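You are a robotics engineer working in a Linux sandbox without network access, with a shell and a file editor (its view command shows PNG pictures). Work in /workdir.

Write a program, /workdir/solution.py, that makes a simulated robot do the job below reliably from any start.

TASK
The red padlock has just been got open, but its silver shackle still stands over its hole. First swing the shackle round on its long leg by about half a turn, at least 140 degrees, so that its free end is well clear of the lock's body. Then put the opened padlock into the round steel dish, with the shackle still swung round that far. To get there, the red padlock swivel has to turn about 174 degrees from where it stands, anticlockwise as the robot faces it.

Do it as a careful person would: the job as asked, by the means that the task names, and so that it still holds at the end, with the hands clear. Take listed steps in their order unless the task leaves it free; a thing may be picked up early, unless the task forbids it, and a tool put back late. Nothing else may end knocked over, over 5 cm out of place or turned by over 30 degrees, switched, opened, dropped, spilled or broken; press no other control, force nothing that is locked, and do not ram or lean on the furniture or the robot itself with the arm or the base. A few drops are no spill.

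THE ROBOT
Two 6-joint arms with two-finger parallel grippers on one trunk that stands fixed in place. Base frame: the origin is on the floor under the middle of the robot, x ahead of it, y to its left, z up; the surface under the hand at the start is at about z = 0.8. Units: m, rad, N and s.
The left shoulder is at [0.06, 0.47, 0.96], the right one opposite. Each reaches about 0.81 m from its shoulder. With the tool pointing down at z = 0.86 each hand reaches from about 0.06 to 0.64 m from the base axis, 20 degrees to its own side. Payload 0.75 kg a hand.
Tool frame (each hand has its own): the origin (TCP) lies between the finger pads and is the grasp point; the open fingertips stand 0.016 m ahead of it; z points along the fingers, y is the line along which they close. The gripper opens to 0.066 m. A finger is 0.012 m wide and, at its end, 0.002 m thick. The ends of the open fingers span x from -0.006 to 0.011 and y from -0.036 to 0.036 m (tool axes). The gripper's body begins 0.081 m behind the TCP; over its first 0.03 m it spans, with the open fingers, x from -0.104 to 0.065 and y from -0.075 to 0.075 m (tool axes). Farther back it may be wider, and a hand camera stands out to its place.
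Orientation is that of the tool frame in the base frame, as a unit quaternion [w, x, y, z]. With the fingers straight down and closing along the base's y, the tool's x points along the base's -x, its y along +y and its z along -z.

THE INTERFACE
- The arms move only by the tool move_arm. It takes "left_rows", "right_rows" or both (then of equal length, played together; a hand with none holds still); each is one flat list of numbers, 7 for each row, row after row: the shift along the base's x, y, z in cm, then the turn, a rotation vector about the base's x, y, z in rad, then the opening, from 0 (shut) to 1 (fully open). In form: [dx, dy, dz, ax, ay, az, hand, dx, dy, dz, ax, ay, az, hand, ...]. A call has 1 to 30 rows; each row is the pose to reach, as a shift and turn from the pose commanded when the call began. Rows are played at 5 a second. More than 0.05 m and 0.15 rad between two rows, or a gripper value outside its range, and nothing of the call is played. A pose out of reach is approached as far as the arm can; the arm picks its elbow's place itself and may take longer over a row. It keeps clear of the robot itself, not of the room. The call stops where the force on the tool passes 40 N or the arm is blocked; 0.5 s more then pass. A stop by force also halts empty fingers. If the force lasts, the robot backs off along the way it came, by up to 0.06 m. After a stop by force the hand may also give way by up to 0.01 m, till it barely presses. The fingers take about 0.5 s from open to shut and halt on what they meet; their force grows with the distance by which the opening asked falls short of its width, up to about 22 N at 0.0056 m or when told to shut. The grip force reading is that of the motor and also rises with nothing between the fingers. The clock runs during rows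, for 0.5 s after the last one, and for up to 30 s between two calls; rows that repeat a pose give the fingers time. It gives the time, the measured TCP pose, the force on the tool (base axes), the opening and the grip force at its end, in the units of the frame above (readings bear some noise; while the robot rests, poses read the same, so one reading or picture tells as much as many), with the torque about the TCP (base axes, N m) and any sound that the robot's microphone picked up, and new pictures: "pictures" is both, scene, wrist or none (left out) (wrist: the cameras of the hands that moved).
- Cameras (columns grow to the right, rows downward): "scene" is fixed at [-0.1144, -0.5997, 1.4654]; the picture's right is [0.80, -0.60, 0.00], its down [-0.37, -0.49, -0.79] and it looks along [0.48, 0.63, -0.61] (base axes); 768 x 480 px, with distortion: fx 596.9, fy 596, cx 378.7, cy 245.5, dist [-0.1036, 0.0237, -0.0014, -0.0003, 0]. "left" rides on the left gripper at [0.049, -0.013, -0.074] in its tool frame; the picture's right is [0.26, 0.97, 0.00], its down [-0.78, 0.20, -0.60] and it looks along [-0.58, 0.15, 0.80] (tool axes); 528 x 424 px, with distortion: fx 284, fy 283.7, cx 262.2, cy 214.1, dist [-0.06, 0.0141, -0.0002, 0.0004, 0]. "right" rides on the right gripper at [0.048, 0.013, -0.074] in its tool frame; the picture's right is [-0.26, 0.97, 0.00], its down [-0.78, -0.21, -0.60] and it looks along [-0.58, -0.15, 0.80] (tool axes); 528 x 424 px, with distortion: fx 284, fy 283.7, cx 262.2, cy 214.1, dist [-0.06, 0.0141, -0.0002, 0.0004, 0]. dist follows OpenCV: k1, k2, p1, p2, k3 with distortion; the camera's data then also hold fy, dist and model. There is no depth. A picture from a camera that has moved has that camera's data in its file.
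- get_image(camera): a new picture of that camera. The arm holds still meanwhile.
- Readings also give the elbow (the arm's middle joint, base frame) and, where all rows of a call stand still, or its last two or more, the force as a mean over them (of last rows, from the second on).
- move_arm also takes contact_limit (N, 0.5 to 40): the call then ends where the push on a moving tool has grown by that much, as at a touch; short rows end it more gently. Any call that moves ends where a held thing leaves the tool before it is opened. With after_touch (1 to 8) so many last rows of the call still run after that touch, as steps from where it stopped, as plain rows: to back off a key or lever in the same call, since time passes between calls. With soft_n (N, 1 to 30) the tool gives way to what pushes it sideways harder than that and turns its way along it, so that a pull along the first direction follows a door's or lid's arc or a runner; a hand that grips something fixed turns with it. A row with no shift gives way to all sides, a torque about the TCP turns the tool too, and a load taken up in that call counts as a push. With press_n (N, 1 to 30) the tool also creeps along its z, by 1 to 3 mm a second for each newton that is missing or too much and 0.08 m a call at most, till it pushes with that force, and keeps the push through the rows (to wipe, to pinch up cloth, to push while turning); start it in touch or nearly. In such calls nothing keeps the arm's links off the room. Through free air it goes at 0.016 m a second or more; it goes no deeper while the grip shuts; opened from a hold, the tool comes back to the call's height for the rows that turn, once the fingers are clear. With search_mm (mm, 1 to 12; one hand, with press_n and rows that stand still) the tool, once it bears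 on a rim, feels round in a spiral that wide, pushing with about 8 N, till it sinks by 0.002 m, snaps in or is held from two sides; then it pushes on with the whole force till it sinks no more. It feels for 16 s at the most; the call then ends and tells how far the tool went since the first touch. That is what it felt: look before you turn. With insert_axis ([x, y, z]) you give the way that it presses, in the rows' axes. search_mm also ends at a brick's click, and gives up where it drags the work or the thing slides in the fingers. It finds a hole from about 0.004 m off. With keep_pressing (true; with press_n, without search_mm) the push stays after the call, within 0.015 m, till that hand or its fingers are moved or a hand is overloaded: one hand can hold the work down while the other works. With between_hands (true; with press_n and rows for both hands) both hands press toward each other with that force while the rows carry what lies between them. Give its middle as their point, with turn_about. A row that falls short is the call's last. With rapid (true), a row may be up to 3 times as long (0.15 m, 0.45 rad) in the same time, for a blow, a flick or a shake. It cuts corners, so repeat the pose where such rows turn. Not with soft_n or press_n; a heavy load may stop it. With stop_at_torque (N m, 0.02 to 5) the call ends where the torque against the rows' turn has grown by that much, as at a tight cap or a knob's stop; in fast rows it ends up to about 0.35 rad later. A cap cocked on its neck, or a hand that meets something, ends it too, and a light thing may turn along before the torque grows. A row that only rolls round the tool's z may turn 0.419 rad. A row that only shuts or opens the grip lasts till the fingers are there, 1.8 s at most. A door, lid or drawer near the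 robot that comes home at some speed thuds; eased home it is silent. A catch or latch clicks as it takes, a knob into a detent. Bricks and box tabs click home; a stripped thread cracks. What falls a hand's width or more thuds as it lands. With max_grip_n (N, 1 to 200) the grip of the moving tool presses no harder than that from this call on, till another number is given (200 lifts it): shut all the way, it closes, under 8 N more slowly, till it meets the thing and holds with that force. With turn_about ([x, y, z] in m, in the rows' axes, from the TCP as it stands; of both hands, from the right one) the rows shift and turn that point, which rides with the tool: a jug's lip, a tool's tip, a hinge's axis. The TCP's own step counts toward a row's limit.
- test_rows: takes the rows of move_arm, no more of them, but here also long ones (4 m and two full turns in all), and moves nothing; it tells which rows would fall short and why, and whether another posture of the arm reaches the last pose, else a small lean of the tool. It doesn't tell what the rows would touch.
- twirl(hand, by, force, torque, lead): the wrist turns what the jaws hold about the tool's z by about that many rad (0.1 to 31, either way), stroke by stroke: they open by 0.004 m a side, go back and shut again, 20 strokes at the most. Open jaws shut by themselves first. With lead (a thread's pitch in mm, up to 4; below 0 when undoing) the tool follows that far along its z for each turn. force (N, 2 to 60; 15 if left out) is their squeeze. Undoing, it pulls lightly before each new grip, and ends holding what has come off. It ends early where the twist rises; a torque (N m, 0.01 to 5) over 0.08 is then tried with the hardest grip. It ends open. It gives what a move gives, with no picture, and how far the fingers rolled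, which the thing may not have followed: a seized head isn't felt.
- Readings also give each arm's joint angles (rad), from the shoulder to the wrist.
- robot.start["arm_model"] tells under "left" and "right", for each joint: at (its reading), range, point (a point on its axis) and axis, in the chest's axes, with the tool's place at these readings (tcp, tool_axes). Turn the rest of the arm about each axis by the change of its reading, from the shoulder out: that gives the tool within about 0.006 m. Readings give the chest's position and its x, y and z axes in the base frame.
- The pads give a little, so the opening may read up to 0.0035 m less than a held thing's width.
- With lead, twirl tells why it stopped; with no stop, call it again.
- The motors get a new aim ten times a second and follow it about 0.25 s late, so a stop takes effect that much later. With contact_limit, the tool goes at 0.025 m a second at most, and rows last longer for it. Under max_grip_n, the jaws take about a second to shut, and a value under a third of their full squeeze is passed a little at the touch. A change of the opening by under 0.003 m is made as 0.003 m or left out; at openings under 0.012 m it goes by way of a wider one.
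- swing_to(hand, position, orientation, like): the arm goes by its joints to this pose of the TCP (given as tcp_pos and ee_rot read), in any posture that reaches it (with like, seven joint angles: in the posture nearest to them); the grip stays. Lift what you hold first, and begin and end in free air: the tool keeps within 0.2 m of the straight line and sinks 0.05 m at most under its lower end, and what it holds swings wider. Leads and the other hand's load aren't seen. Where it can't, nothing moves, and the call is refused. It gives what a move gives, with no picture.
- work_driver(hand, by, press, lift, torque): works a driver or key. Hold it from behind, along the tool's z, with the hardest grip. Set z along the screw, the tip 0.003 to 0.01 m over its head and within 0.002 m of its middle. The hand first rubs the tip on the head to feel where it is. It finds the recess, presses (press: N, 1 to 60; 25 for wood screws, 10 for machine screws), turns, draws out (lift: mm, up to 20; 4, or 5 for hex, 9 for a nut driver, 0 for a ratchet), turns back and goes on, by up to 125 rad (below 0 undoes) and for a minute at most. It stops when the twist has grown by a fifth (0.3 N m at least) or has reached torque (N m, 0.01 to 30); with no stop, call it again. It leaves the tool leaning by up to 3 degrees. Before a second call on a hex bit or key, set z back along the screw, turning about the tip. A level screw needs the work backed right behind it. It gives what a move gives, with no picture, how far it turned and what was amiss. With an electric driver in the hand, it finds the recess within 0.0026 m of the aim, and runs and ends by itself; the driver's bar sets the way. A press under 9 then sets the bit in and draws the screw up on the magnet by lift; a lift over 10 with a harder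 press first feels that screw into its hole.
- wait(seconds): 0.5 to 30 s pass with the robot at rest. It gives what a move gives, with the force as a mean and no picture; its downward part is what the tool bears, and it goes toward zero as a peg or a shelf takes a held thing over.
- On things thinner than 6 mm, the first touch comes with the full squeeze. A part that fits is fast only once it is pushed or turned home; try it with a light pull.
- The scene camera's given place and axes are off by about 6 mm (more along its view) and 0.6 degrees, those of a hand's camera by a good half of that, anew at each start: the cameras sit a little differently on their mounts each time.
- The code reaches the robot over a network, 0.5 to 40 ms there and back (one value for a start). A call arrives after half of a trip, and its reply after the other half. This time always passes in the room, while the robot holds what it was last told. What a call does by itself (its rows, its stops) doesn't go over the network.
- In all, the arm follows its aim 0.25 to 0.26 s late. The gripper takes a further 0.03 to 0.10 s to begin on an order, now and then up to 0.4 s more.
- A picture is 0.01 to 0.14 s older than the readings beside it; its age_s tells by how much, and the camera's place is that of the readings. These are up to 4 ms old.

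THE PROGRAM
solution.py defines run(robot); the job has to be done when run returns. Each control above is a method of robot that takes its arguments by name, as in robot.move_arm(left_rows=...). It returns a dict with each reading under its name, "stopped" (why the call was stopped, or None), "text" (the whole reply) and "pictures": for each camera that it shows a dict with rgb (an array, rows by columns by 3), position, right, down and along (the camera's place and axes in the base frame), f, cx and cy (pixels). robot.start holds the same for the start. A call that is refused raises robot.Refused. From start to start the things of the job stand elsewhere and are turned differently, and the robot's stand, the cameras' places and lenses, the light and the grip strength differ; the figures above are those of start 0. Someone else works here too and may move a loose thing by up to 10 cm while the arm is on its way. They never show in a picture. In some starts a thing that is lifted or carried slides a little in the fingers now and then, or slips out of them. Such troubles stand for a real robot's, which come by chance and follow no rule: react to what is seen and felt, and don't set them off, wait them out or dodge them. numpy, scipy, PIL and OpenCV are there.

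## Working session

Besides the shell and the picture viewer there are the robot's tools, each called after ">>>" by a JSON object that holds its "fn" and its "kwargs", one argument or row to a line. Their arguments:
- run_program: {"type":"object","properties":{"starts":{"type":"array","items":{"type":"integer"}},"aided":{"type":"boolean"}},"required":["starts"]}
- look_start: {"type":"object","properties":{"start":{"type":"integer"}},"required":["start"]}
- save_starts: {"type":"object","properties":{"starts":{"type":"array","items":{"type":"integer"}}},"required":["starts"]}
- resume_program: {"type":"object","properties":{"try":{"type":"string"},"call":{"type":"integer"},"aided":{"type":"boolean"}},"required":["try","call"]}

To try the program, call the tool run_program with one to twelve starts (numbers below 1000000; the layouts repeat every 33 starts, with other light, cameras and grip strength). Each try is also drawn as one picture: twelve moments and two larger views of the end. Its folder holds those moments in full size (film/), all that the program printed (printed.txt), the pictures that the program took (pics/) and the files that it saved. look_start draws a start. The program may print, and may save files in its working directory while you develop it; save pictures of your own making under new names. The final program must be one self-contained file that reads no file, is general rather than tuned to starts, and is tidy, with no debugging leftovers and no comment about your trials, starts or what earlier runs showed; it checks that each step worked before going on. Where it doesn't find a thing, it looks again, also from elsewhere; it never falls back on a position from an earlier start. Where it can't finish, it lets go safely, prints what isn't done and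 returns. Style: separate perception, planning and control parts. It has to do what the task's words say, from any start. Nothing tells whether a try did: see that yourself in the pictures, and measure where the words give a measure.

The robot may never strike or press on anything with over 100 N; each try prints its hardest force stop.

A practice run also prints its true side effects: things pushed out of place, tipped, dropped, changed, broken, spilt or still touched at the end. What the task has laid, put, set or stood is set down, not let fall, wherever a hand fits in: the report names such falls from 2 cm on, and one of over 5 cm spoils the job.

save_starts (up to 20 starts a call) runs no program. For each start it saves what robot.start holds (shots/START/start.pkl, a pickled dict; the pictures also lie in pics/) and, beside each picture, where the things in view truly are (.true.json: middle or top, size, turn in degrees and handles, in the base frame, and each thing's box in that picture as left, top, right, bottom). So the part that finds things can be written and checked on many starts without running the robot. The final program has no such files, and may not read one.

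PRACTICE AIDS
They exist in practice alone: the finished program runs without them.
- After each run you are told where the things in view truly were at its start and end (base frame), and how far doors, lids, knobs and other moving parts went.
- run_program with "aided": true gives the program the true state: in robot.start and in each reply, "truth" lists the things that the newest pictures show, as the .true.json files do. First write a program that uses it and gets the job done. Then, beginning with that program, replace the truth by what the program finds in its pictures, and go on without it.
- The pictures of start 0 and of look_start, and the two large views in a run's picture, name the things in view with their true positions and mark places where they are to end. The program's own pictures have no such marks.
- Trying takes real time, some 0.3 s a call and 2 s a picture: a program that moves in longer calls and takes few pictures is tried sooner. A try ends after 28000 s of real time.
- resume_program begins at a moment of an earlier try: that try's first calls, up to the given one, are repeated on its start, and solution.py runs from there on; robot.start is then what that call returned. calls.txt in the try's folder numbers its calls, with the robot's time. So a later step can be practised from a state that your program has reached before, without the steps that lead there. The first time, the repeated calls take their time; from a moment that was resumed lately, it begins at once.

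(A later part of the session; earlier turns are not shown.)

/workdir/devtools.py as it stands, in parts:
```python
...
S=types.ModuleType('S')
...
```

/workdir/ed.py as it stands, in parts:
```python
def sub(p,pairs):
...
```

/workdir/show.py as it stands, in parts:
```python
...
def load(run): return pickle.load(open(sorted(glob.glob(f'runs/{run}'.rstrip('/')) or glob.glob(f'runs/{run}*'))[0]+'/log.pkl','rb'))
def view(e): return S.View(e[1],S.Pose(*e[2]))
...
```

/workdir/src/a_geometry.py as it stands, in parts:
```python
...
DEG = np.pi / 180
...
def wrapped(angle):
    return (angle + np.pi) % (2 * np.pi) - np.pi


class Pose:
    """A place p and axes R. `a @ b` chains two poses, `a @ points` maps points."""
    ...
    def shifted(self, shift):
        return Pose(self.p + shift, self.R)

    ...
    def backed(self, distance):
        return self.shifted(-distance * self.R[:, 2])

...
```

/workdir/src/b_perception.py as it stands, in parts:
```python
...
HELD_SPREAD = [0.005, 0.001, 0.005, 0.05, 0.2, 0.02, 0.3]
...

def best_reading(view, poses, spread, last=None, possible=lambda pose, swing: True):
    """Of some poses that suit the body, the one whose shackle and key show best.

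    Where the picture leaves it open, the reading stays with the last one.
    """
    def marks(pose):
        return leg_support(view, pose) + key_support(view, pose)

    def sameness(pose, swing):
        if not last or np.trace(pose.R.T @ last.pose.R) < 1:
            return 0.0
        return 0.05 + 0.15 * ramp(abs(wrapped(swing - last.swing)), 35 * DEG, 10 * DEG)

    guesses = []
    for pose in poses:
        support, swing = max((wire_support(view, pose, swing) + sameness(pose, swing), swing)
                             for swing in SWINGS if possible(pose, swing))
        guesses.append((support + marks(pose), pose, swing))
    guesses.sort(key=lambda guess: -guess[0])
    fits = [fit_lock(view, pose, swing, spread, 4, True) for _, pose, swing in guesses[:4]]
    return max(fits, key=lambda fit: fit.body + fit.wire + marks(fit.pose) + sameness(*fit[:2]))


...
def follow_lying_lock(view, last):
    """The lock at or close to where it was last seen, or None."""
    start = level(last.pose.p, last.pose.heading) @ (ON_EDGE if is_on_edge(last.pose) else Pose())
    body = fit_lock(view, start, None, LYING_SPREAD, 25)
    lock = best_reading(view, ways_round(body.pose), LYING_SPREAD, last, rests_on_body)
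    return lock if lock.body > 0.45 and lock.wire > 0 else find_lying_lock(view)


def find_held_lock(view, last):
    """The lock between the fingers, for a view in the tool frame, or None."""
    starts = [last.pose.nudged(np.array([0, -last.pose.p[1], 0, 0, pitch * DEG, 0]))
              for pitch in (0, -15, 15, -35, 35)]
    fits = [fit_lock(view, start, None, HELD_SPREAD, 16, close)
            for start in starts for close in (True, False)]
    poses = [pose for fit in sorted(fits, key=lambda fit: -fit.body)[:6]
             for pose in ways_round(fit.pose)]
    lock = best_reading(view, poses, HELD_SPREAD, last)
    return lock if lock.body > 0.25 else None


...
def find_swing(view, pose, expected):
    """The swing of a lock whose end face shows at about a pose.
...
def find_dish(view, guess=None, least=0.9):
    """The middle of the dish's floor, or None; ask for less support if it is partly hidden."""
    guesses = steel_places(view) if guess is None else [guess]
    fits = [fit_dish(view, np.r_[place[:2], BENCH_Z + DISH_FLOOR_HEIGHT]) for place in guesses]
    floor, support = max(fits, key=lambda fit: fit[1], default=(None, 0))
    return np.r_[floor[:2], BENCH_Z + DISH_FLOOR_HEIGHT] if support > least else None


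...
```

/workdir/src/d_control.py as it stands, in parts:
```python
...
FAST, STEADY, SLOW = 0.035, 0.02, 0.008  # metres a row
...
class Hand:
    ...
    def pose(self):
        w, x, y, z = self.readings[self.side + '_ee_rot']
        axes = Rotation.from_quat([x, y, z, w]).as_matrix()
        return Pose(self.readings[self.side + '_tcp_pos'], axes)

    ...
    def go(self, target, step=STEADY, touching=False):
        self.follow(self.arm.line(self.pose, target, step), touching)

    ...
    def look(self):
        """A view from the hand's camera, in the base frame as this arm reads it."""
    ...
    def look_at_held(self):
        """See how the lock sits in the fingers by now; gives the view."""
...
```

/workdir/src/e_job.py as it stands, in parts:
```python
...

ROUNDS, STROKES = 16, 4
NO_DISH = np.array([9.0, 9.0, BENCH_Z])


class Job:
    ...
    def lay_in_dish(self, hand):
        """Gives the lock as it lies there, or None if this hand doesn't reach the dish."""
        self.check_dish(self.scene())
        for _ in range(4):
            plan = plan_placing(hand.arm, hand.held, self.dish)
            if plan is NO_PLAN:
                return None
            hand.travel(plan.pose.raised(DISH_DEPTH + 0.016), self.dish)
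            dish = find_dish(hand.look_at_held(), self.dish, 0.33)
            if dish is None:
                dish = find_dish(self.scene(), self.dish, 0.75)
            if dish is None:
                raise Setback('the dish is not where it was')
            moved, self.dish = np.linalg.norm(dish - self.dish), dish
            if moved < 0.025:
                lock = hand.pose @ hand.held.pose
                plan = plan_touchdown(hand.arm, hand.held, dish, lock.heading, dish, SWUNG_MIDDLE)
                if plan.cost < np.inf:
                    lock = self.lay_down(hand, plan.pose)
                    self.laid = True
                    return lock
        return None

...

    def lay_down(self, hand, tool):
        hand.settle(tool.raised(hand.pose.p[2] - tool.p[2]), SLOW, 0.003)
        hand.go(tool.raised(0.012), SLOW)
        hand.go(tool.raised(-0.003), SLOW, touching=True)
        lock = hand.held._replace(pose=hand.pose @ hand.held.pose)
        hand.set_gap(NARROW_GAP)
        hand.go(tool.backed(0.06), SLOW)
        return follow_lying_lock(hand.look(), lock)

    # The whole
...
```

```bash
cd /workdir && cat src/a_geometry.py src/c_planning.py src/d_control.py
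```

```text
"""Swing the red padlock's shackle round by half a turn and lay the lock in the steel dish.

One hand holds the lock by its sides, a little above the bench, while the shut fingers of
the other push the shackle round its long leg. The lock is then laid in the dish; where the
holding hand can't do the next step, the lock is set down and taken again. Every step is
guided and checked by fitting a model of the lock to the hand cameras' pictures.

The lock's frame has its origin in the middle of the body, x towards the shackle and y
towards the hole of the short leg. The swing is the shackle's turn about x, from the hole.
"""
from collections import namedtuple
from copy import copy
from functools import lru_cache
from itertools import product

import cv2
import numpy as np
from scipy.spatial.transform import Rotation

# ----------------------------------------------------------------------------------------
# Shapes and frames
# ----------------------------------------------------------------------------------------

DEG = np.pi / 180
BENCH_Z = 0.8
WORK_AREA = (0.12, -0.6), (0.7, 0.38)  # corners of the part of the bench that is searched

HALF_LENGTH, HALF_WIDTH, HALF_THICKNESS = 0.0165, 0.019, 0.0075
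BODY_ROUNDNESS = 3.0  # exponent of the body's cross-section
LEG_Y = 0.0125  # the legs' distance from the lock's middle
ARCH_X = 0.0335  # where the legs pass into the arch
WIRE_RADIUS = 0.003
KEY_X, KEY_RADIUS = -0.028, 0.0105

DISH_RADIUS, DISH_HEIGHT = 0.073, 0.042
DISH_FLOOR_RADIUS, DISH_FLOOR_HEIGHT = 0.061, 0.014
DISH_DEPTH = DISH_HEIGHT - DISH_FLOOR_HEIGHT

FULL_GAP = 0.066
FINGERTIP = np.array([0.003, 0.0, 0.016])  # middle of the fingertips, tool frame
FINGERTIP_HALF_WIDTH = 0.005
# Corners of a finger's outline as its hand's camera sees it; y counts from the pad.
FINGER_OUTLINE = np.array([[0.0120, 0.0193, -0.014], [0.0084, -0.0001, 0.016],
                           [-0.0021, -0.0001, 0.016], [-0.0124, 0.0026, -0.014]])
SHUT_FINGERS = np.vstack([(FINGER_OUTLINE + [0, 0.001, 0]) * [1, side, 1] for side in (-1, 1)])


def turn(vector):
    return cv2.Rodrigues(np.array(vector, float))[0]


def turn_between(start, end):
    return Rotation.from_matrix(end @ start.T).as_rotvec()


def wrapped(angle):
    return (angle + np.pi) % (2 * np.pi) - np.pi


class Pose:
    """A place p and axes R. `a @ b` chains two poses, `a @ points` maps points."""

    def __init__(self, p=(0, 0, 0), R=np.eye(3)):
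        self.p, self.R = np.array(p, float), np.array(R, float)

    def __matmul__(self, other):
        if isinstance(other, Pose):
            return Pose(self.p + self.R @ other.p, self.R @ other.R)
        return np.asarray(other) @ self.R.T + self.p

    def inverse(self):
        return Pose(-self.R.T @ self.p, self.R.T)

    def shifted(self, shift):
        return Pose(self.p + shift, self.R)

    def raised(self, height):
        return self.shifted([0, 0, height])

    def backed(self, distance):
        return self.shifted(-distance * self.R[:, 2])

    def nudged(self, change):
        return Pose(self.p + change[:3], turn(change[3:6]) @ self.R)

    def towards(self, other, share):
        return self.nudged(share * np.r_[other.p - self.p, turn_between(self.R, other.R)])

    @property
    def heading(self):
        return np.arctan2(self.R[1, 0], self.R[0, 0])


TURNED_OVER = Pose(R=np.diag([1, -1, -1]))
END_FOR_END = Pose(R=np.diag([-1, -1, 1]))
ON_EDGE = Pose(R=turn([90 * DEG, 0, 0]))


def level(place, heading):
    return Pose(place, turn([0, 0, heading]))


def is_on_edge(pose):
    return abs(pose.R[2, 1]) > 0.7


def ways_round(pose):
    """The poses of the lock in which its body takes up the same room."""
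    return [pose @ end @ face for end in (Pose(), END_FOR_END) for face in (Pose(), TURNED_OVER)]


def ring(count):
    angles = np.linspace(0, 2 * np.pi, count, endpoint=False)
    return np.c_[np.cos(angles), np.sin(angles), np.zeros(count)]


def body_section(x):
    unit = ring(40)[:, :2]
    section = np.sign(unit) * np.abs(unit) ** (2 / BODY_ROUNDNESS)
    return np.c_[np.full(len(unit), x), section * [HALF_WIDTH, HALF_THICKNESS]]


END_FACE = body_section(HALF_LENGTH)
BODY = np.vstack([END_FACE, body_section(-HALF_LENGTH)])
KEY = [KEY_X, 0, 0] + KEY_RADIUS * ring(12)


def round_long_leg(x, radius, angle):
    return np.stack(np.broadcast_arrays(
        x, radius * np.cos(angle) - LEG_Y, radius * np.sin(angle)), -1)


def shackle(swing):
    """Points along the middle of the wire, from the long leg's root to the free end."""
    arch = np.linspace(0, np.pi, 12)
    leg = np.linspace(HALF_LENGTH + 0.005, ARCH_X, 5)[:-1]
    x = np.r_[leg, ARCH_X + LEG_Y * np.sin(arch), leg[::-1]]
    radius = LEG_Y * np.r_[np.zeros(4), 1 - np.cos(arch), np.full(4, 2)]
    return round_long_leg(x, radius, swing)


# ----------------------------------------------------------------------------------------
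# Planning
# ----------------------------------------------------------------------------------------

SIDES = {'left': 1, 'right': -1}
OTHER = {'left': 'right', 'right': 'left'}

SWING_AIM, SWING_ENOUGH, SWING_LEAST = 170 * DEG, 159 * DEG, 140 * DEG
GRIP_POINT = FINGERTIP - [0, 0, 0.0062]  # the lock's middle when the tips are on the bench
WIDE_GAP, NARROW_GAP, TIGHT_GAP = 0.064, 0.05, 0.046
LOOK_DISTANCE = 0.09
PUSH_X, PUSH_STANDOFF = 0.029, 0.07  # the fingertips' x in the lock's frame, pushing and clear
PUSH_RADIUS = 0.023  # their distance from the long leg
PUSH_LEAD = 24 * DEG  # how far the shackle runs ahead of the pushing fingertips
PUSH_AXES = np.array([[0, 0, -1], [0, -1, 0], [-1, 0, 0]])
SWUNG_MIDDLE = np.array([0.005, -0.011, 0])  # the point that goes over the dish's middle
CLEAR_OF_DISH = DISH_RADIUS + 0.075  # from its middle; leaves the fingers room round the lock
LEAST_BEND = 0.15  # keeps the elbow from passing through its straight posture
RELAY_COST = 12  # of laying the lock down and taking it anew

Plan = namedtuple('Plan', 'cost pose side gap', defaults=[None] * 3)
Spot = namedtuple('Spot', 'cost place')
NO_PLAN = Plan(np.inf)


def cheapest(plans):
    return min([NO_PLAN, *plans], key=lambda plan: plan.cost)


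def apart(place, other):
    """The distance as seen from above."""
    return np.hypot(*(place - other)[:2])


def angle_about(axis, start, end):
    cosine = start @ end - (start @ axis) * (end @ axis)
    return np.arctan2(np.linalg.det([axis, start, end]), cosine)


class Arm:
    """An arm's kinematics: waist, shoulder, elbow and a wrist of three crossing axes."""

    def __init__(self, start, side):
        model = start['arm_model'][side]
        chest = Pose(start['chest position'], np.transpose(start['chest axes']))
        lengths = np.linalg.norm(model['axis'], axis=1)
        self.used = lengths > 0.5
        self.axes = np.array(model['axis'])[self.used] / lengths[self.used, None] @ chest.R.T
        self.points = chest @ np.array(model['point'])[self.used]
        self.rest = np.array(model['at'])[self.used]
        self.limits = np.array(model['range'])[self.used].T
        tool = chest @ Pose(model['tcp'], np.transpose(model['tool_axes']))
        self.tool = Pose(tool.p, Rotation.from_matrix(tool.R).as_matrix())

    def pose(self, joints):
        motion = Pose()
        for axis, point, angle in zip(self.axes, self.points, joints - self.rest):
            rotation = turn(axis * angle)
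            motion = motion @ Pose(point - rotation @ point, rotation)
        return motion @ self.tool

    def reach(self, pose):
        """From the shoulder to the wrist."""
        return pose @ self.tool.inverse() @ self.points[4] - self.points[1]

    def joints(self, pose):
        upper, fore = np.diff(self.points[[1, 2, 4]], axis=0)
        reach, axes = self.reach(pose), self.axes
        waist = angle_about(axes[0], upper + fore, reach)
        cosine = (reach @ reach - upper @ upper - fore @ fore) / 2
        cosine /= np.linalg.norm(upper) * np.linalg.norm(fore)
        elbow = max(np.arccos(np.clip(cosine, -1, 1)), LEAST_BEND)
        elbow -= angle_about(axes[2], upper, fore)
        swivel, bend = turn(waist * axes[0]), turn(elbow * axes[2])
        shoulder = angle_about(axes[1], upper + bend @ fore, swivel.T @ reach)
        wrist = (swivel @ turn(shoulder * axes[1]) @ bend).T @ pose.R @ self.tool.R.T
        pitch = angle_about(axes[4], axes[3], axes[5])
        frame = np.c_[axes[3], axes[4], np.cross(axes[3], axes[4])]
        wrist = Rotation.from_matrix(frame.T @ wrist @ turn(pitch * axes[4]) @ frame)
        wrist = wrist.as_euler('XYX') - [0, pitch, 0]
        return wrapped(self.rest + np.r_[waist, shoulder, elbow, wrist])

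    def strain(self, pose):
        """How awkward a pose is: a stretched arm, a straight wrist, joints near their ends."""
        stretch = np.linalg.norm(self.reach(pose))
        if not 0.22 < stretch < 0.597:
            return np.inf
        joints = self.joints(pose)
        room = np.minimum(joints - self.limits[0], self.limits[1] - joints)
        room[4] = min(room[4], joints[4] - 0.1)
        if room.min() < 0.1:
            return np.inf
        return ((max(stretch - 0.54, 0) / 0.02) ** 2 + (joints[3] / 1.5) ** 2
                + (np.maximum(0.5 - room, 0) ** 2).sum() * 25)

    def line(self, start, end, step):
        """Poses along a straight line, turning the way that the joints can."""
        first, last = self.joints(start), self.joints(end)
        count = int(np.ceil(max(np.linalg.norm(end.p - start.p) / step,
                                np.abs(last - first).max() / (4 * step), 1)))
        return [Pose(start.p + share * (end.p - start.p),
                     self.pose(first + share * (last - first)).R)
                for share in np.arange(1, count + 1) / count]


GRIPPER_BODY = np.array(list(product(np.linspace(-0.11, 0.07, 13), np.linspace(-0.08, 0.08, 11),
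                                     [-0.075, -0.11])))


@lru_cache
def hand_shape(gap):
    """Points on the fingers and, with a margin, on the gripper's body."""
    fingers = [FINGERTIP + [edge * (FINGERTIP_HALF_WIDTH + 0.2 * back),
                            side * min(gap / 2 + 0.002 + 0.55 * back, 0.075), -back]
               for back, edge, side in product(np.arange(0, 0.09, 0.01), (-1, 1), (-1, 1))]
    return np.vstack([fingers, GRIPPER_BODY])


def lock_shape(lock):
    wire, radius = shackle(lock.swing), np.array([0, 0, WIRE_RADIUS])
    return lock.pose @ np.vstack([BODY, KEY, wire + radius, wire - radius])


def clearance(points, dish, margin=0.004):
    """The least height of some points over the bench and over the dish's widened wall."""
    radii = [DISH_FLOOR_RADIUS - margin - 0.003, DISH_RADIUS - margin,
             DISH_RADIUS + margin + 0.008, DISH_RADIUS + margin + 0.01]
    wall = np.interp(np.hypot(*(points - dish).T[:2]), radii,
                     [DISH_FLOOR_HEIGHT, DISH_HEIGHT, DISH_HEIGHT, 0])
    return (points[:, 2] - BENCH_Z - wall).min()


def transfer(arm, start, goal, shape, dish, height, step):
    """Up, across and down, so that a shape in the tool frame passes at a height over all."""
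    across = arm.line(start, goal, step)
    level_z = max([pose.p[2] + height - clearance(pose @ shape, dish, 0.025)
                   for pose in across[:-1]], default=BENCH_Z)
    up, over = (pose.raised(max(level_z - pose.p[2], 0)) for pose in (start, goal))
    return arm.line(start, up, step) + arm.line(up, over, step) + arm.line(over, goal, step)


def upright(pose):
    return pose if pose.R[2, 2] > 0 else pose @ TURNED_OVER


def grasp_frame(pose):
    """The upright lock's frame, rolled no farther than lets both fingers get down beside it."""
    pose = upright(pose)
    roll = np.arctan2(pose.R[2, 1], pose.R[2, 2])
    return pose @ Pose(R=turn([np.clip(roll, -8 * DEG, 8 * DEG) - roll, 0, 0]))


def face_up(held):
    """From the held lock's upright frame, whose z is on the hand's side, to its own frame."""
    return Pose() if held.pose.R[2, 2] < 0 else TURNED_OVER


def unwound(swing):
    """The swing counted from the stop that ends its turn, a little beyond the half turn."""
    return wrapped(swing - 20 * DEG) + 20 * DEG


def is_swung(lock, least=SWING_ENOUGH):
    return unwound(lock.swing) >= least


def is_in_dish(lock, dish):
    return apart(lock.pose.p, dish) < DISH_FLOOR_RADIUS


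def is_between_pads(lock, slack):
    """Whether the open fingers are round a lock that is given in the tool frame."""
    off = lock.pose.p - GRIP_POINT
    return max(abs(off[0]) - 0.004, abs(off[1]) - 0.006, off[2] - 0.0018) < slack


def is_firm(held):
    """Whether the fingers have the lock well between their pads."""
    off = held.pose.p - GRIP_POINT
    return abs(off[0]) < 0.008 and off[2] < 0.0045


def frees_shackle(held):
    """Whether the hand's camera sees the shackle, and the other hand has room to push it."""
    return -20 * DEG < np.arctan2(-held.pose.R[2, 0], held.pose.R[0, 0]) < 24 * DEG


def grasp(lean, facing=Pose(), point=GRIP_POINT):
    """The tool in the upright lock's frame; its camera is on the shackle's side at first."""
    return facing @ Pose(R=turn([0, lean * DEG, 0])) @ TURNED_OVER @ Pose(-point)


GRASPS = [Plan(((lean - 12) / 15) ** 2 + cost, grasp(lean, facing))
          for facing, cost in ((Pose(), 0), (END_FOR_END, 3))
          for lean in (-30, -15, 0, 8, 15, 25, 35, 45)]
HEADINGS = np.arange(0, 360, 22.5) * DEG
SPOTS = [np.array([x, y, BENCH_Z])
         for x in np.arange(0.28, 0.47, 0.045) for y in np.arange(-0.15, 0.21, 0.05)]
BEST_SPOT = np.array([0.37, 0, BENCH_Z])  # where both hands reach most easily


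def bench_cost(arm, tool, dish, gap):
    """The cost of a pose with the fingertips on the bench, and of the way to it.

    With the tight gap, a finger may slide down the inside of the dish's wall.
    """
    room = min(clearance(tool.backed(back) @ hand_shape(gap), dish) for back in (0, 0.03))
    if room < (-0.025 if gap == TIGHT_GAP else -0.003):
        return np.inf
    return max(arm.strain(tool), arm.strain(tool.backed(LOOK_DISTANCE)))


def plan_look(arms, tools, place, earlier):
    """The hand and the pose for a close look at a place, rather not as some earlier ones."""
    def cost(side, pose):
        way = np.abs(arms[side].joints(pose) - arms[side].joints(tools[side]))
        likeness = sum(max(pose.R[:, 0] @ other.R[:, 0], 0) ** 2 for other in earlier)
        return arms[side].strain(pose) + way.max() + 2 * likeness

    poses = [(level(place, heading) @ grasp(lean)).backed(LOOK_DISTANCE + 0.02)
             for heading in HEADINGS for lean in (10, 30)]
    return cheapest(Plan(cost(side, pose), pose, side) for side in arms for pose in poses)


def freeing_stroke(lock, dish):
    """Where shut fingertips start, from the lock's middle, and how they move to free it.

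    A lock on its edge is tipped flat, with the shackle upward. Any other is drawn away
    from the dish's wall, on whichever side of that it lies.
    """
    if is_on_edge(lock.pose):
        back = lock.pose.R[:, 2] * [1, 1, 0] * np.copysign(1, np.sin(lock.swing))
< truncated lines 374-395 >
..., 60):
        lock = level(place, heading) @ Pose(R=turn([0, pitch * DEG, 0])) @ face_up(held)
        tool = lock @ Pose(-middle) @ held.pose.inverse()
        if -tool.R[2, 2] > np.cos(48 * DEG):
            tool = tool.raised(place[2] - (tool @ shape)[:, 2].min())
            return Plan(bench_cost(arm, tool, dish, NARROW_GAP) + abs(pitch) / 10, tool)
    return NO_PLAN


def plan_placing(arm, held, dish):
    return cheapest(plan_touchdown(arm, held, dish, heading, dish, SWUNG_MIDDLE)
                    for heading in HEADINGS)


def pusher_at(lock_pose, tip):
    """The pushing tool, facing the lock's end with its tips at a point of the lock's frame."""
    return Pose(lock_pose @ tip, upright(lock_pose).R @ PUSH_AXES) @ Pose(-FINGERTIP)


def pusher_on_arc(lock_pose, x, angle):
    return pusher_at(lock_pose, round_long_leg(x, PUSH_RADIUS, angle))


def pusher_facing(lock_pose, mount):
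    """The pushing tool, clear of the shackle, with its camera in line with the lock's middle."""
    return pusher_at(upright(lock_pose), np.array([PUSH_STANDOFF + 0.005, -mount.p[1], 0]))


def plan_station(arms, side, held, dish, spots):
    """Where to hold the lock, low over bare bench, with its shackle to the other hand."""
    def plan(spot, height):
        lock = level(spot.place + [0, 0, height], -SIDES[side] * 90 * DEG)
        lock = lock @ Pose(R=turn([0, -40 * DEG, 0])) @ face_up(held)
        holder = lock @ held.pose.inverse()
        pushers = [pusher_on_arc(lock, x, angle * DEG)
                   for x, angle in ((PUSH_X, -90), (PUSH_X, 90), (PUSH_STANDOFF, 0))]
        points = [holder @ hand_shape(2 * HALF_WIDTH), holder @ lock_shape(held)]
        if clearance(np.vstack(points + [p @ hand_shape(0) for p in pushers]), dish, 0.02) < 0.01:
            return NO_PLAN
        strain = arms[side].strain(holder) + max(map(arms[OTHER[side]].strain, pushers))
        return Plan(spot.cost + strain + 100 * (height - 0.05), holder)

    if not frees_shackle(held):
        return NO_PLAN
    return cheapest(plan(spot, height) for spot in spots for height in (0.05, 0.08))


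def free_spots(views, dish):
    """Places beside the dish, the cheaper the more bare wood shows there."""
    def cost(spot):
        return 10 * (1 - bare_share(views, spot, 0.06)) + 5 * apart(spot, BEST_SPOT)

    return [Spot(cost(spot), spot) for spot in SPOTS if apart(spot, dish) > CLEAR_OF_DISH]


class GraspChooser:
    """Weighs the grasps by how well they serve the step that comes next."""

    def __init__(self, arms, swung, dish, spots):
        self.arms, self.dish, self.options = arms, dish, []
        spots = sorted(spots, key=lambda spot: spot.cost)[:8]
        for side, option in product(arms, GRASPS):
            held = Sighting(option.pose.inverse(), np.pi * swung, 1, 1)
            onward = plan_placing(arms[side], held, dish).cost
            if not swung:
                onward = plan_station(arms, side, held, dish, spots).cost + min(onward, 3)
            self.options.append(Plan(option.cost + min(onward, RELAY_COST), option.pose, side))
        self.options.sort(key=lambda option: option.cost)

    def grasp_for(self, pose, limit=np.inf):
        if is_on_edge(pose):
            return NO_PLAN
        lock = level(pose.p, pose.heading)
        lock = lock.raised(HALF_THICKNESS - clearance(pose.p[None], self.dish))
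        gaps = [(WIDE_GAP, 0), (NARROW_GAP, 1)]
        if apart(pose.p, self.dish) < DISH_FLOOR_RADIUS:
            gaps.append((TIGHT_GAP, 5))
        best = Plan(limit)
        for option, (gap, cost) in product(self.options, gaps):
            cost += option.cost
            if cost < best.cost:
                cost += bench_cost(self.arms[option.side], lock @ option.pose, self.dish, gap)
                best = min(best, option._replace(cost=cost, gap=gap), key=lambda plan: plan.cost)
        return best if best.pose else NO_PLAN


def plan_relay(arms, side, held, swung, dish, spots):
    """Where to lay the lock down so that a hand can take it well for the next step."""
    chooser, best = GraspChooser(arms, swung, dish, spots), NO_PLAN
    for spot, heading in product(sorted(spots, key=lambda spot: spot.cost), HEADINGS):
        if spot.cost + chooser.options[0].cost >= best.cost:
            break
        down = plan_touchdown(arms[side], held, spot.place, heading, dish)
        cost = spot.cost + down.cost
        if cost < best.cost:
            cost += chooser.grasp_for(level(spot.place, heading), best.cost - cost).cost
            best = cheapest([best, down._replace(cost=cost)])
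    return best


def parked(side):
    return Pose([0.3, SIDES[side] * 0.36, 1.07], np.diag([-1, 1, -1]))


def lookouts():
    """Poses from which the hands' cameras cover the bench between them."""
    for x, y, side in product((0.36, 0.26, 0.44), (0.08, 0.24), SIDES):
        yield side, Pose([x, SIDES[side] * y, 1.03], np.diag([-1, 1, -1]))


# ----------------------------------------------------------------------------------------
# Control
# ----------------------------------------------------------------------------------------

FAST, STEADY, SLOW = 0.035, 0.02, 0.008  # metres a row
ROW_SHIFT, ROW_TURN, CALL_ROWS = 0.045, 0.14, 29
HELD_GAPS = (0.03, 0.043)  # the opening that is read with the lock held by its sides
LOST_ANGLE = 0.12  # a joint that ends this far from its aim has not followed it
FREE_AIR_Z = BENCH_Z + 0.16
PINCH_GAP = 0.003  # shut fingers that read more have something between them


class Setback(Exception):
    """A step did not work out; the job goes on from a fresh look."""


class Friction:
    """How far each joint rests from its aim: by a sag, and by a lag behind its last move."""

    def __init__(self, arm):
        sags, lags = [0, 0.017, 0.008, 0, 0, 0], [0.003, 0.02, 0.008, 0.004, 0.004, 0.004]
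        self.arm, self.state = arm, np.c_[sags, lags]
        self.doubt = np.array([np.diag([0.004, lag / 3]) ** 2 for lag in lags])

    def slack(self, joints):
        """Each joint's sag and lag; the shoulder's grow as the arm reaches out."""
        reach = np.hypot(*self.arm.reach(self.arm.pose(joints))[:2])
        return self.state + (reach - 0.45) * np.outer([0, 1, 0, 0, 0, 0], [0.065, 0.027])

    def resting_aim(self, joints):
        return joints - self.slack(joints)[:, 0]

    def aims(self, joints, aim, course):
        """Aims that take the joints along a course, and how far each last runs one way."""
        aims, run = [], np.zeros(6)
        for goal in course:
            change, (sag, lag) = goal - joints, self.slack(goal).T
            moves, way = np.abs(change) > 0.0015, np.sign(change)
            run = np.where(moves, np.where(way == np.sign(run), run, 0) + change, run)
            aim = np.where(moves, goal - sag + way * lag, aim)
            joints = np.where(moves, goal, joints)
            aims.append(aim)
        return aims, run

    def learn(self, joints, aim, runs, travel):
        """A Kalman step for each joint that came to rest at one end of its slack."""
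        size = np.linalg.norm(travel)
        self.doubt += np.diag(np.hypot([0.0005, 0.0003], [0.006 * size, 0.003 * size]) ** 2)
        for state, doubt, (sag, lag), miss, run, moved in zip(
                self.state, self.doubt, self.slack(joints), joints - aim, runs, travel):
            if abs(run) > 0.02 or moved * np.sign(run) > 0.0015:
                weights = np.array([1, -np.sign(run)])
            elif abs(miss - sag) > lag:
                weights = np.array([1, np.sign(miss - sag)])
            else:
                continue
            gain = doubt @ weights / (weights @ doubt @ weights + 0.0012 ** 2)
            state += gain * (miss - weights @ [sag, lag])
            state[:] = np.clip(state, [-0.05, 0.001], [0.06, 0.04])
            doubt -= np.outer(gain, weights @ doubt)


class Hand:
    """One arm with its gripper and camera. `readings` is shared between the hands.

    The arm is astray when its posture doesn't lend itself to moves along straight lines, or
    when a stop has left in doubt what it is aiming for.
    """

    def __init__(self, robot, side, readings):
        self.robot, self.side, self.readings = robot, side, readings
        self.arm = Arm(robot.start, side)
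        self.friction = Friction(self.arm)
        self.aim = self.friction.resting_aim(self.joints)
        self.astray = self.arm.strain(self.pose) == np.inf
        self.opening, self.held = min(self.gap / FULL_GAP, 1), None
        picture = robot.start['pictures'][side]
        self.given_mount = self.pose.inverse() @ camera_pose(picture)
        self.mount, self.mount_share = fit_mount(picture, self.given_mount, self.gap)

    @property
    def pose(self):
        w, x, y, z = self.readings[self.side + '_ee_rot']
        axes = Rotation.from_quat([x, y, z, w]).as_matrix()
        return Pose(self.readings[self.side + '_tcp_pos'], axes)

    @property
    def joints(self):
        return np.array(self.readings[self.side + '_joint angles'])[self.arm.used]

    @property
    def gap(self):
        return self.readings[self.side + '_finger_gap']

    def grips_lock(self):
        return self.opening == 0 and HELD_GAPS[0] < self.gap < HELD_GAPS[1]

    def check_hold(self):
        if self.held and not self.grips_lock():
            self.held, self.astray = None, True
            raise Setback('the lock slipped out of the fingers')

    def command(self, control, aim, **arguments):
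        """Call a control that moves the arm to an aim; gives why it didn't get there, or None."""
        try:
            reply = control(**arguments)
        except self.robot.Refused as refusal:
            raise Setback(f'the {self.side} arm refused a move: {refusal}') from None
        self.readings.update(reply)
        stopped = reply['stopped']
        self.aim = self.joints if stopped else aim
        if 'out of reach' in reply['text'] or np.abs(self.joints - self.aim).max() > LOST_ANGLE:
            self.aim, self.astray = self.friction.resting_aim(self.joints), True
            stopped = 'it fell short'
        self.check_hold()
        return stopped

    def play(self, poses):
        """Send commanded poses as rows."""
        base = self.arm.pose(self.aim)
        rows = np.ravel([np.r_[100 * (pose.p - base.p), turn_between(base.R, pose.R), self.opening]
                         for pose in poses]).tolist()
        return self.command(self.robot.move_arm, self.arm.joints(poses[-1]),
                            **{self.side + '_rows': rows})

    def pause(self):
        """Give the fingers time; once more if that is cut short."""
        for _ in range(2):
            if not self.play([self.arm.pose(self.aim)] * 4):
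                return

    def regain_posture(self):
        """Rise clear of the bench, and swing by the joints to the parking pose."""
        self.go(self.pose.raised(max(FREE_AIR_Z - self.pose.p[2], 0)), touching=True)
        pose, like = parked(self.side), np.zeros(len(self.arm.used))
        like[self.arm.used] = aim = self.arm.joints(pose)
        x, y, z, w = Rotation.from_matrix(pose.R).as_quat().tolist()
        stopped = self.command(self.robot.swing_to, aim, hand=self.side, position=pose.p.tolist(),
                               orientation=[w, x, y, z], like=like.tolist())
        if stopped:
            raise Setback(f'the {self.side} arm was stopped: {stopped}')
        self.astray = False

    def follow(self, path, touching=False):
        """Go through some poses; when touching, the arm may end short of the last one."""
        before = self.joints
        offset = self.arm.pose(before).p - self.pose.p
        course = [self.arm.joints(pose.shifted(offset)) for pose in path]
        aims, runs = self.friction.aims(before, self.aim, course)
        poses = [self.arm.pose(self.aim)]
        for start, end in zip([poses[0], *map(self.arm.pose, aims)], map(self.arm.pose, aims)):
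            count = int(np.ceil(max(np.linalg.norm(end.p - start.p) / ROW_SHIFT,
                                    np.linalg.norm(turn_between(start.R, end.R)) / ROW_TURN)))
            poses += [start.towards(end, (index + 1) / count) for index in range(count)]
        for first in range(1, len(poses), CALL_ROWS):
            part = poses[first:first + CALL_ROWS]
            stopped = self.play(part + part[-1:])
            if stopped and touching:
                return
            if stopped:
                self.astray = True
                raise Setback(f'the {self.side} arm was stopped: {stopped}')
        if not touching and not self.astray:
            self.friction.learn(self.joints, self.aim, runs, self.joints - before)

    def go(self, target, step=STEADY, touching=False):
        self.follow(self.arm.line(self.pose, target, step), touching)

    def settle(self, target, step=STEADY, tolerance=0.002):
        """Go to a pose, and mend what the arm falls short by."""
        for _ in range(3):
            self.go(target, step)
            if np.linalg.norm(self.pose.p - target.p) < tolerance:
                return

    def travel(self, goal, dish):
        """Go over the things on the bench; with the lock as low as that allows."""
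        shape, height, step = hand_shape(FULL_GAP), 0.04, FAST
        if self.held:
            shape = np.vstack([hand_shape(2 * HALF_WIDTH), lock_shape(self.held)])
            height, step = 0.02, STEADY
        self.follow(transfer(self.arm, self.pose, goal, shape, dish, height, step))

    def set_gap(self, gap):
        if abs(self.opening - gap / FULL_GAP) > 0.01:
            self.opening, self.held = gap / FULL_GAP, None
            self.pause()

    def release(self, dish):
        """Lower whatever the shut fingers still pinch, and open them."""
        self.held = None
        self.pause()
        if self.opening == 0 and self.gap > PINCH_GAP:
            spare = clearance(self.pose @ hand_shape(0), dish) - 2.5 * HALF_THICKNESS
            self.go(self.pose.raised(-max(spare, 0)), SLOW, touching=True)
            self.set_gap(NARROW_GAP)

    def look(self):
        """A view from the hand's camera, in the base frame as this arm reads it."""
        picture = self.robot.get_image(camera=self.side)['pictures'][self.side]
        if self.mount_share < 0.9 and self.gap > NARROW_GAP:
            fit = fit_mount(picture, self.given_mount, self.gap)
            if fit[1] > self.mount_share:
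                self.mount, self.mount_share = fit
        return View(picture, camera_pose(picture) @ self.given_mount.inverse() @ self.mount)

    def look_at_held(self):
        """See how the lock sits in the fingers by now; gives the view."""
        self.check_hold()
        view = self.look()
        held = find_held_lock(view.carried_by(self.mount), self.held)
        if not held:
            raise Setback("the lock doesn't show between the fingers")
        self.held = held
        return view
```

View /workdir/v/a.png

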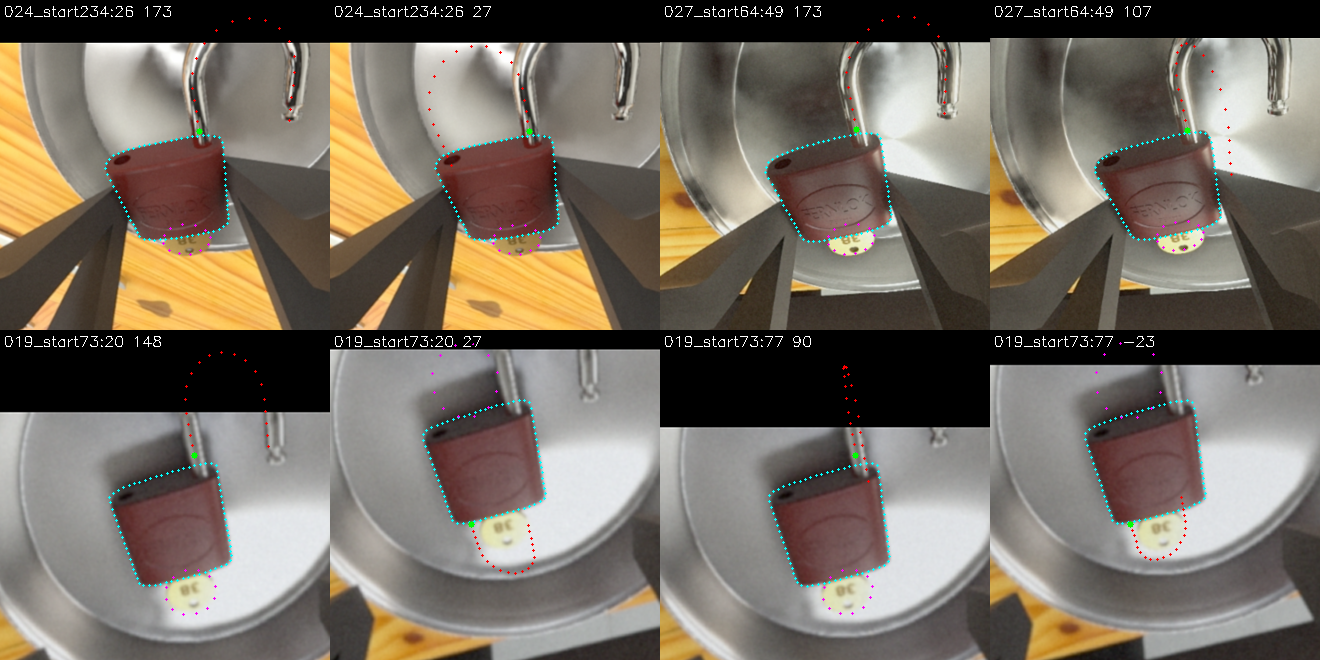

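```bash
cd /workdir && cat t28.py && python - <<'E'
from ed import sub
sub('b_perception.py',[('''def find_held_lock(view, last):
    """The lock between the fingers, for a view in the tool frame, or None."""
''','''def find_held_lock(view, last, leeway):
    """The lock between the fingers, for a view in the tool frame, or None.

    leeway: how far the swing may differ from the last one.
    """
'''),('''    lock = best_reading(view, poses, HELD_SPREAD, last)
''','''    lock = best_reading(view, poses, HELD_SPREAD, last,
                        lambda _, swing: abs(wrapped(swing - last.swing)) <= leeway)
'''),('def best_reading(view, poses, spread, last=None, possible=lambda pose, swing: True):','def best_reading(view, poses, spread, last, possible):')])
sub('d_control.py',[('def look_at_held(self):','def look_at_held(self, leeway=np.pi):'),('self.mount), self.held)','self.mount), self.held, leeway)')])
sub('e_job.py',[('find_dish(hand.look_at_held(), self.dish, 0.33)','find_dish(hand.look_at_held(SWING_DRIFT), self.dish, 0.33)'),
('''ROUNDS, STROKES = 16, 4
''','''ROUNDS, STROKES = 16, 4
SWING_DRIFT = 25 * DEG  # how far two readings of a shackle that was not pushed may differ
'''),
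('''    def lay_down(self, hand, tool):
''','''    def lay_down(self, hand, tool):
        """Gives the lock as it lies, if seen; a look that shows a change is repeated."""
'''),
('''        hand.go(tool.backed(0.06), SLOW)
        return follow_lying_lock(hand.look(), lock)
''','''        for shift in (0.015, 0.035):
            hand.go(tool.backed(0.06).shifted(shift * lock.pose.R[:, 0] * [1, 1, 0]), SLOW)
            seen = follow_lying_lock(hand.look(), lock)
            if seen and abs(wrapped(seen.swing - lock.swing)) < SWING_DRIFT:
                break
        return seen
''')])
E
cat src/z_dev.py; ./build.sh dev; OMP_NUM_THREADS=1 python t28.py 2>&1 | tail -30
```

```text
from show import *
import sys
for f in sorted(glob.glob('runs/01[3-9]_*/log.pkl'))[int(sys.argv[1])::2]:
    log=pickle.load(open(f,'rb')); phi=None; o=[]
    for i,e in enumerate(log):
        if e[0]=='find_held_lock' and e[4] is not None: phi=e[4][2]
        if e[0]=='find_end_face' and e[4] is not None and log[i-1][0]=='find_end_face':
            v=view(e); P=S.Pose(*e[4]); b=S.find_swing(v,P)
            ph=np.arange(-180,180,3)*S.DEG; sup=np.array([S.wire_support(v,P,p) for p in ph]); r=ph[sup.argmax()]; far=sup[np.abs(S.wrapped(ph-r))>.7].max()
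            o.append('[%d] H%.0f raw%.0f(%.2f/%.2f) P%s'%(i,phi/S.DEG,r/S.DEG,sup.max(),far,None if b is None else round(b/S.DEG)))
    print(f.split('/')[1],'  '.join(o))


# ---- dev tail ----
import pickle as _pickle, time as _time, traceback as _tb
np.set_printoptions(precision=4, suppress=True, linewidth=200)
_log = []
def _f(s):
    if s is None: return 'None'
    if isinstance(s, Sighting):
        return f'p{(s.pose.p*1000).round(1)} x{s.pose.R[:,0].round(2)} z{s.pose.R[:,2].round(2)} phi {s.swing/DEG:.0f} b {s.body:.2f} w {s.wire:.2f}'
    if isinstance(s, Plan): return f'cost {s.cost:.1f} {s.side} {s.gap} ' + _f(s.pose)
    if isinstance(s, Pose): return f'p{(s.p*1000).round(1)} x{s.R[:,0].round(2)} z{s.R[:,2].round(2)}'
    return str(s)
_depth = [0]
def _wrap(name, keep=True):
    fn = globals()[name]
    def w(*a, **k):
        _depth[0] += 1; t0 = _time.process_time()
        try: r = fn(*a, **k)
        finally: _depth[0] -= 1
        if not _depth[0]:
            print(f'   [{len(_log)}] {name}: {_f(r)} ({_time.process_time()-t0:.1f}s)')
            if keep:
                v = a[0]; flat = lambda s: (s.pose.p, s.pose.R, s.swing, s.body, s.wire) if isinstance(s, Sighting) else (s.p, s.R) if isinstance(s, Pose) else s
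                _log.append((name, v.picture, (v.pose.p, v.pose.R), [flat(x) for x in a[1:]], flat(r)))
        return r
    globals()[name] = w
_vi = View.__init__
def _vinit(s, picture, pose=None): _vi(s, picture, pose); s.picture = picture
View.__init__ = _vinit
for _n in ['find_lying_lock', 'follow_lying_lock', 'find_held_lock', 'find_end_face', 'find_swing', 'find_dish', 'red_places']: _wrap(_n)
for _n in ['plan_look', 'plan_freeing', 'plan_station', 'plan_placing', 'plan_relay']: _wrap(_n, False)
_gi = GraspChooser.__init__
def _ginit(s, *a):
    _depth[0] += 1
    try: _gi(s, *a)
    finally: _depth[0] -= 1
GraspChooser.__init__ = _ginit
_gf = GraspChooser.grasp_for
def _gfor(s, *a):
    r = _gf(s, *a)
    if not _depth[0]: print('   grasp', _f(r))
    return r
GraspChooser.grasp_for = _gfor
_fo = Hand.follow
def _follow(s, path, touching=False):
    who = [f.name for f in _tb.extract_stack()[-5:-1] if f.name not in ('go', 'finish', 'run', '_run', 'w')]
    try: _fo(s, path, touching)
    finally:
        r = s.readings; T = path[-1]; N = s.pose; tr = r.get('truth') or []
        tr = tr['things'] if isinstance(tr, dict) else tr
        print(f"{r['t']:.0f} {'/'.join(who[-2:])} {s.side} n{len(path)} p{(N.p*1000).round()} err{((N.p-T.p)*1000).round(1)}{(turn_between(T.R,N.R)/DEG).round(1)} F{np.round(r[s.side+'_ft_force'])} gap {s.gap} {r['stopped'] or ''}")
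Hand.follow = _follow
_ft = find_fingertips
def find_fingertips(before, view, tool, ray):
    r = _ft(before, view, tool, ray); print(f'   [{len(_log)}] find_fingertips', None if r is None else (r*1000).round(1))
    _log.append(('tips', view.picture, (view.pose.p, view.pose.R), [(tool.p, tool.R), ray], r)); return r
_moves = []
_le = Friction.learn
def _learn(s, joints, aim, runs, travel):
    misses = joints - aim
    h = sys._getframe(1).f_locals['self']; _moves.append((h.side, h.joints, misses, runs, travel, bool(h.held), h.pose.p)); _le(s, joints, aim, runs, travel)
Friction.learn = _learn
import sys
_run = run
def run(robot):
    import builtins, io
    buf = io.StringIO(); real = builtins.print
    def both(*a):
        real(*a, file=buf)
        if str(a[0])[:4] in ('Look', 'Stop', 'Not ', 'Done'): real(*a)
    globals()['print'] = both
    try: _run(robot)
    finally: _pickle.dump(_log, open('log.pkl', 'wb')); _pickle.dump(_moves, open('moves.pkl', 'wb')); open('trace.txt', 'w').write(buf.getvalue())
_cm = Hand.command
def _command(s, control, aim, **k):
    try: return _cm(s, control, aim, **k)
    finally:
        t = s.readings.get('text', '')
        if s.readings.get('stopped') or 'out of reach' in t or 'hand' in k:
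            print('   CALL', [f.name for f in _tb.extract_stack()[-5:-1]], s.readings.get('stopped'), [l for l in t.split('\n') if 'reach' in l], s.joints, aim)
Hand.command = _command
_fd = fit_dish
def fit_dish(view, floor):
    r = _fd(view, floor); print(f'      fit_dish {r[0].round(3)} support {r[1]:.2f}') if view.size[0] < 600 else None
    return r
Traceback (most recent call last):
  File "/workdir/t28.py", line 3, in <module>
    for f in sorted(glob.glob('runs/01[3-9]_*/log.pkl'))[int(sys.argv[1])::2]:
                                                             ~~~~~~~~^^^
IndexError: list index out of range
```

```bash
cd /workdir && cat > t38.py <<'E'
from show import *
import sys
n=0
for f in sorted(glob.glob('runs/02[2-9]_*/log.pkl')):
    log=pickle.load(open(f,'rb'))
    for i,e in enumerate(log):
        if e[0]=='find_swing':
            b=S.find_swing(view(e),S.Pose(*e[3][0]),e[3][1]); n+=1
            if abs(S.wrapped(b-e[4]))>3*S.DEG: print(f.split('/')[1],i,'exp %.0f was %.0f now %.0f'%(e[3][1]/S.DEG,e[4]/S.DEG,b/S.DEG))
print(n)
E
OMP_NUM_THREADS=1 python t38.py
```

```text
024_start222 18 exp 169 was -178 now 176
024_start231 12 exp -8 was 10 now 6
024_start257 17 exp 170 was 178 now 174
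028_start43 17 exp 174 was -176 now -180
029_start37 45 exp 159 was 156 now 152
61
```

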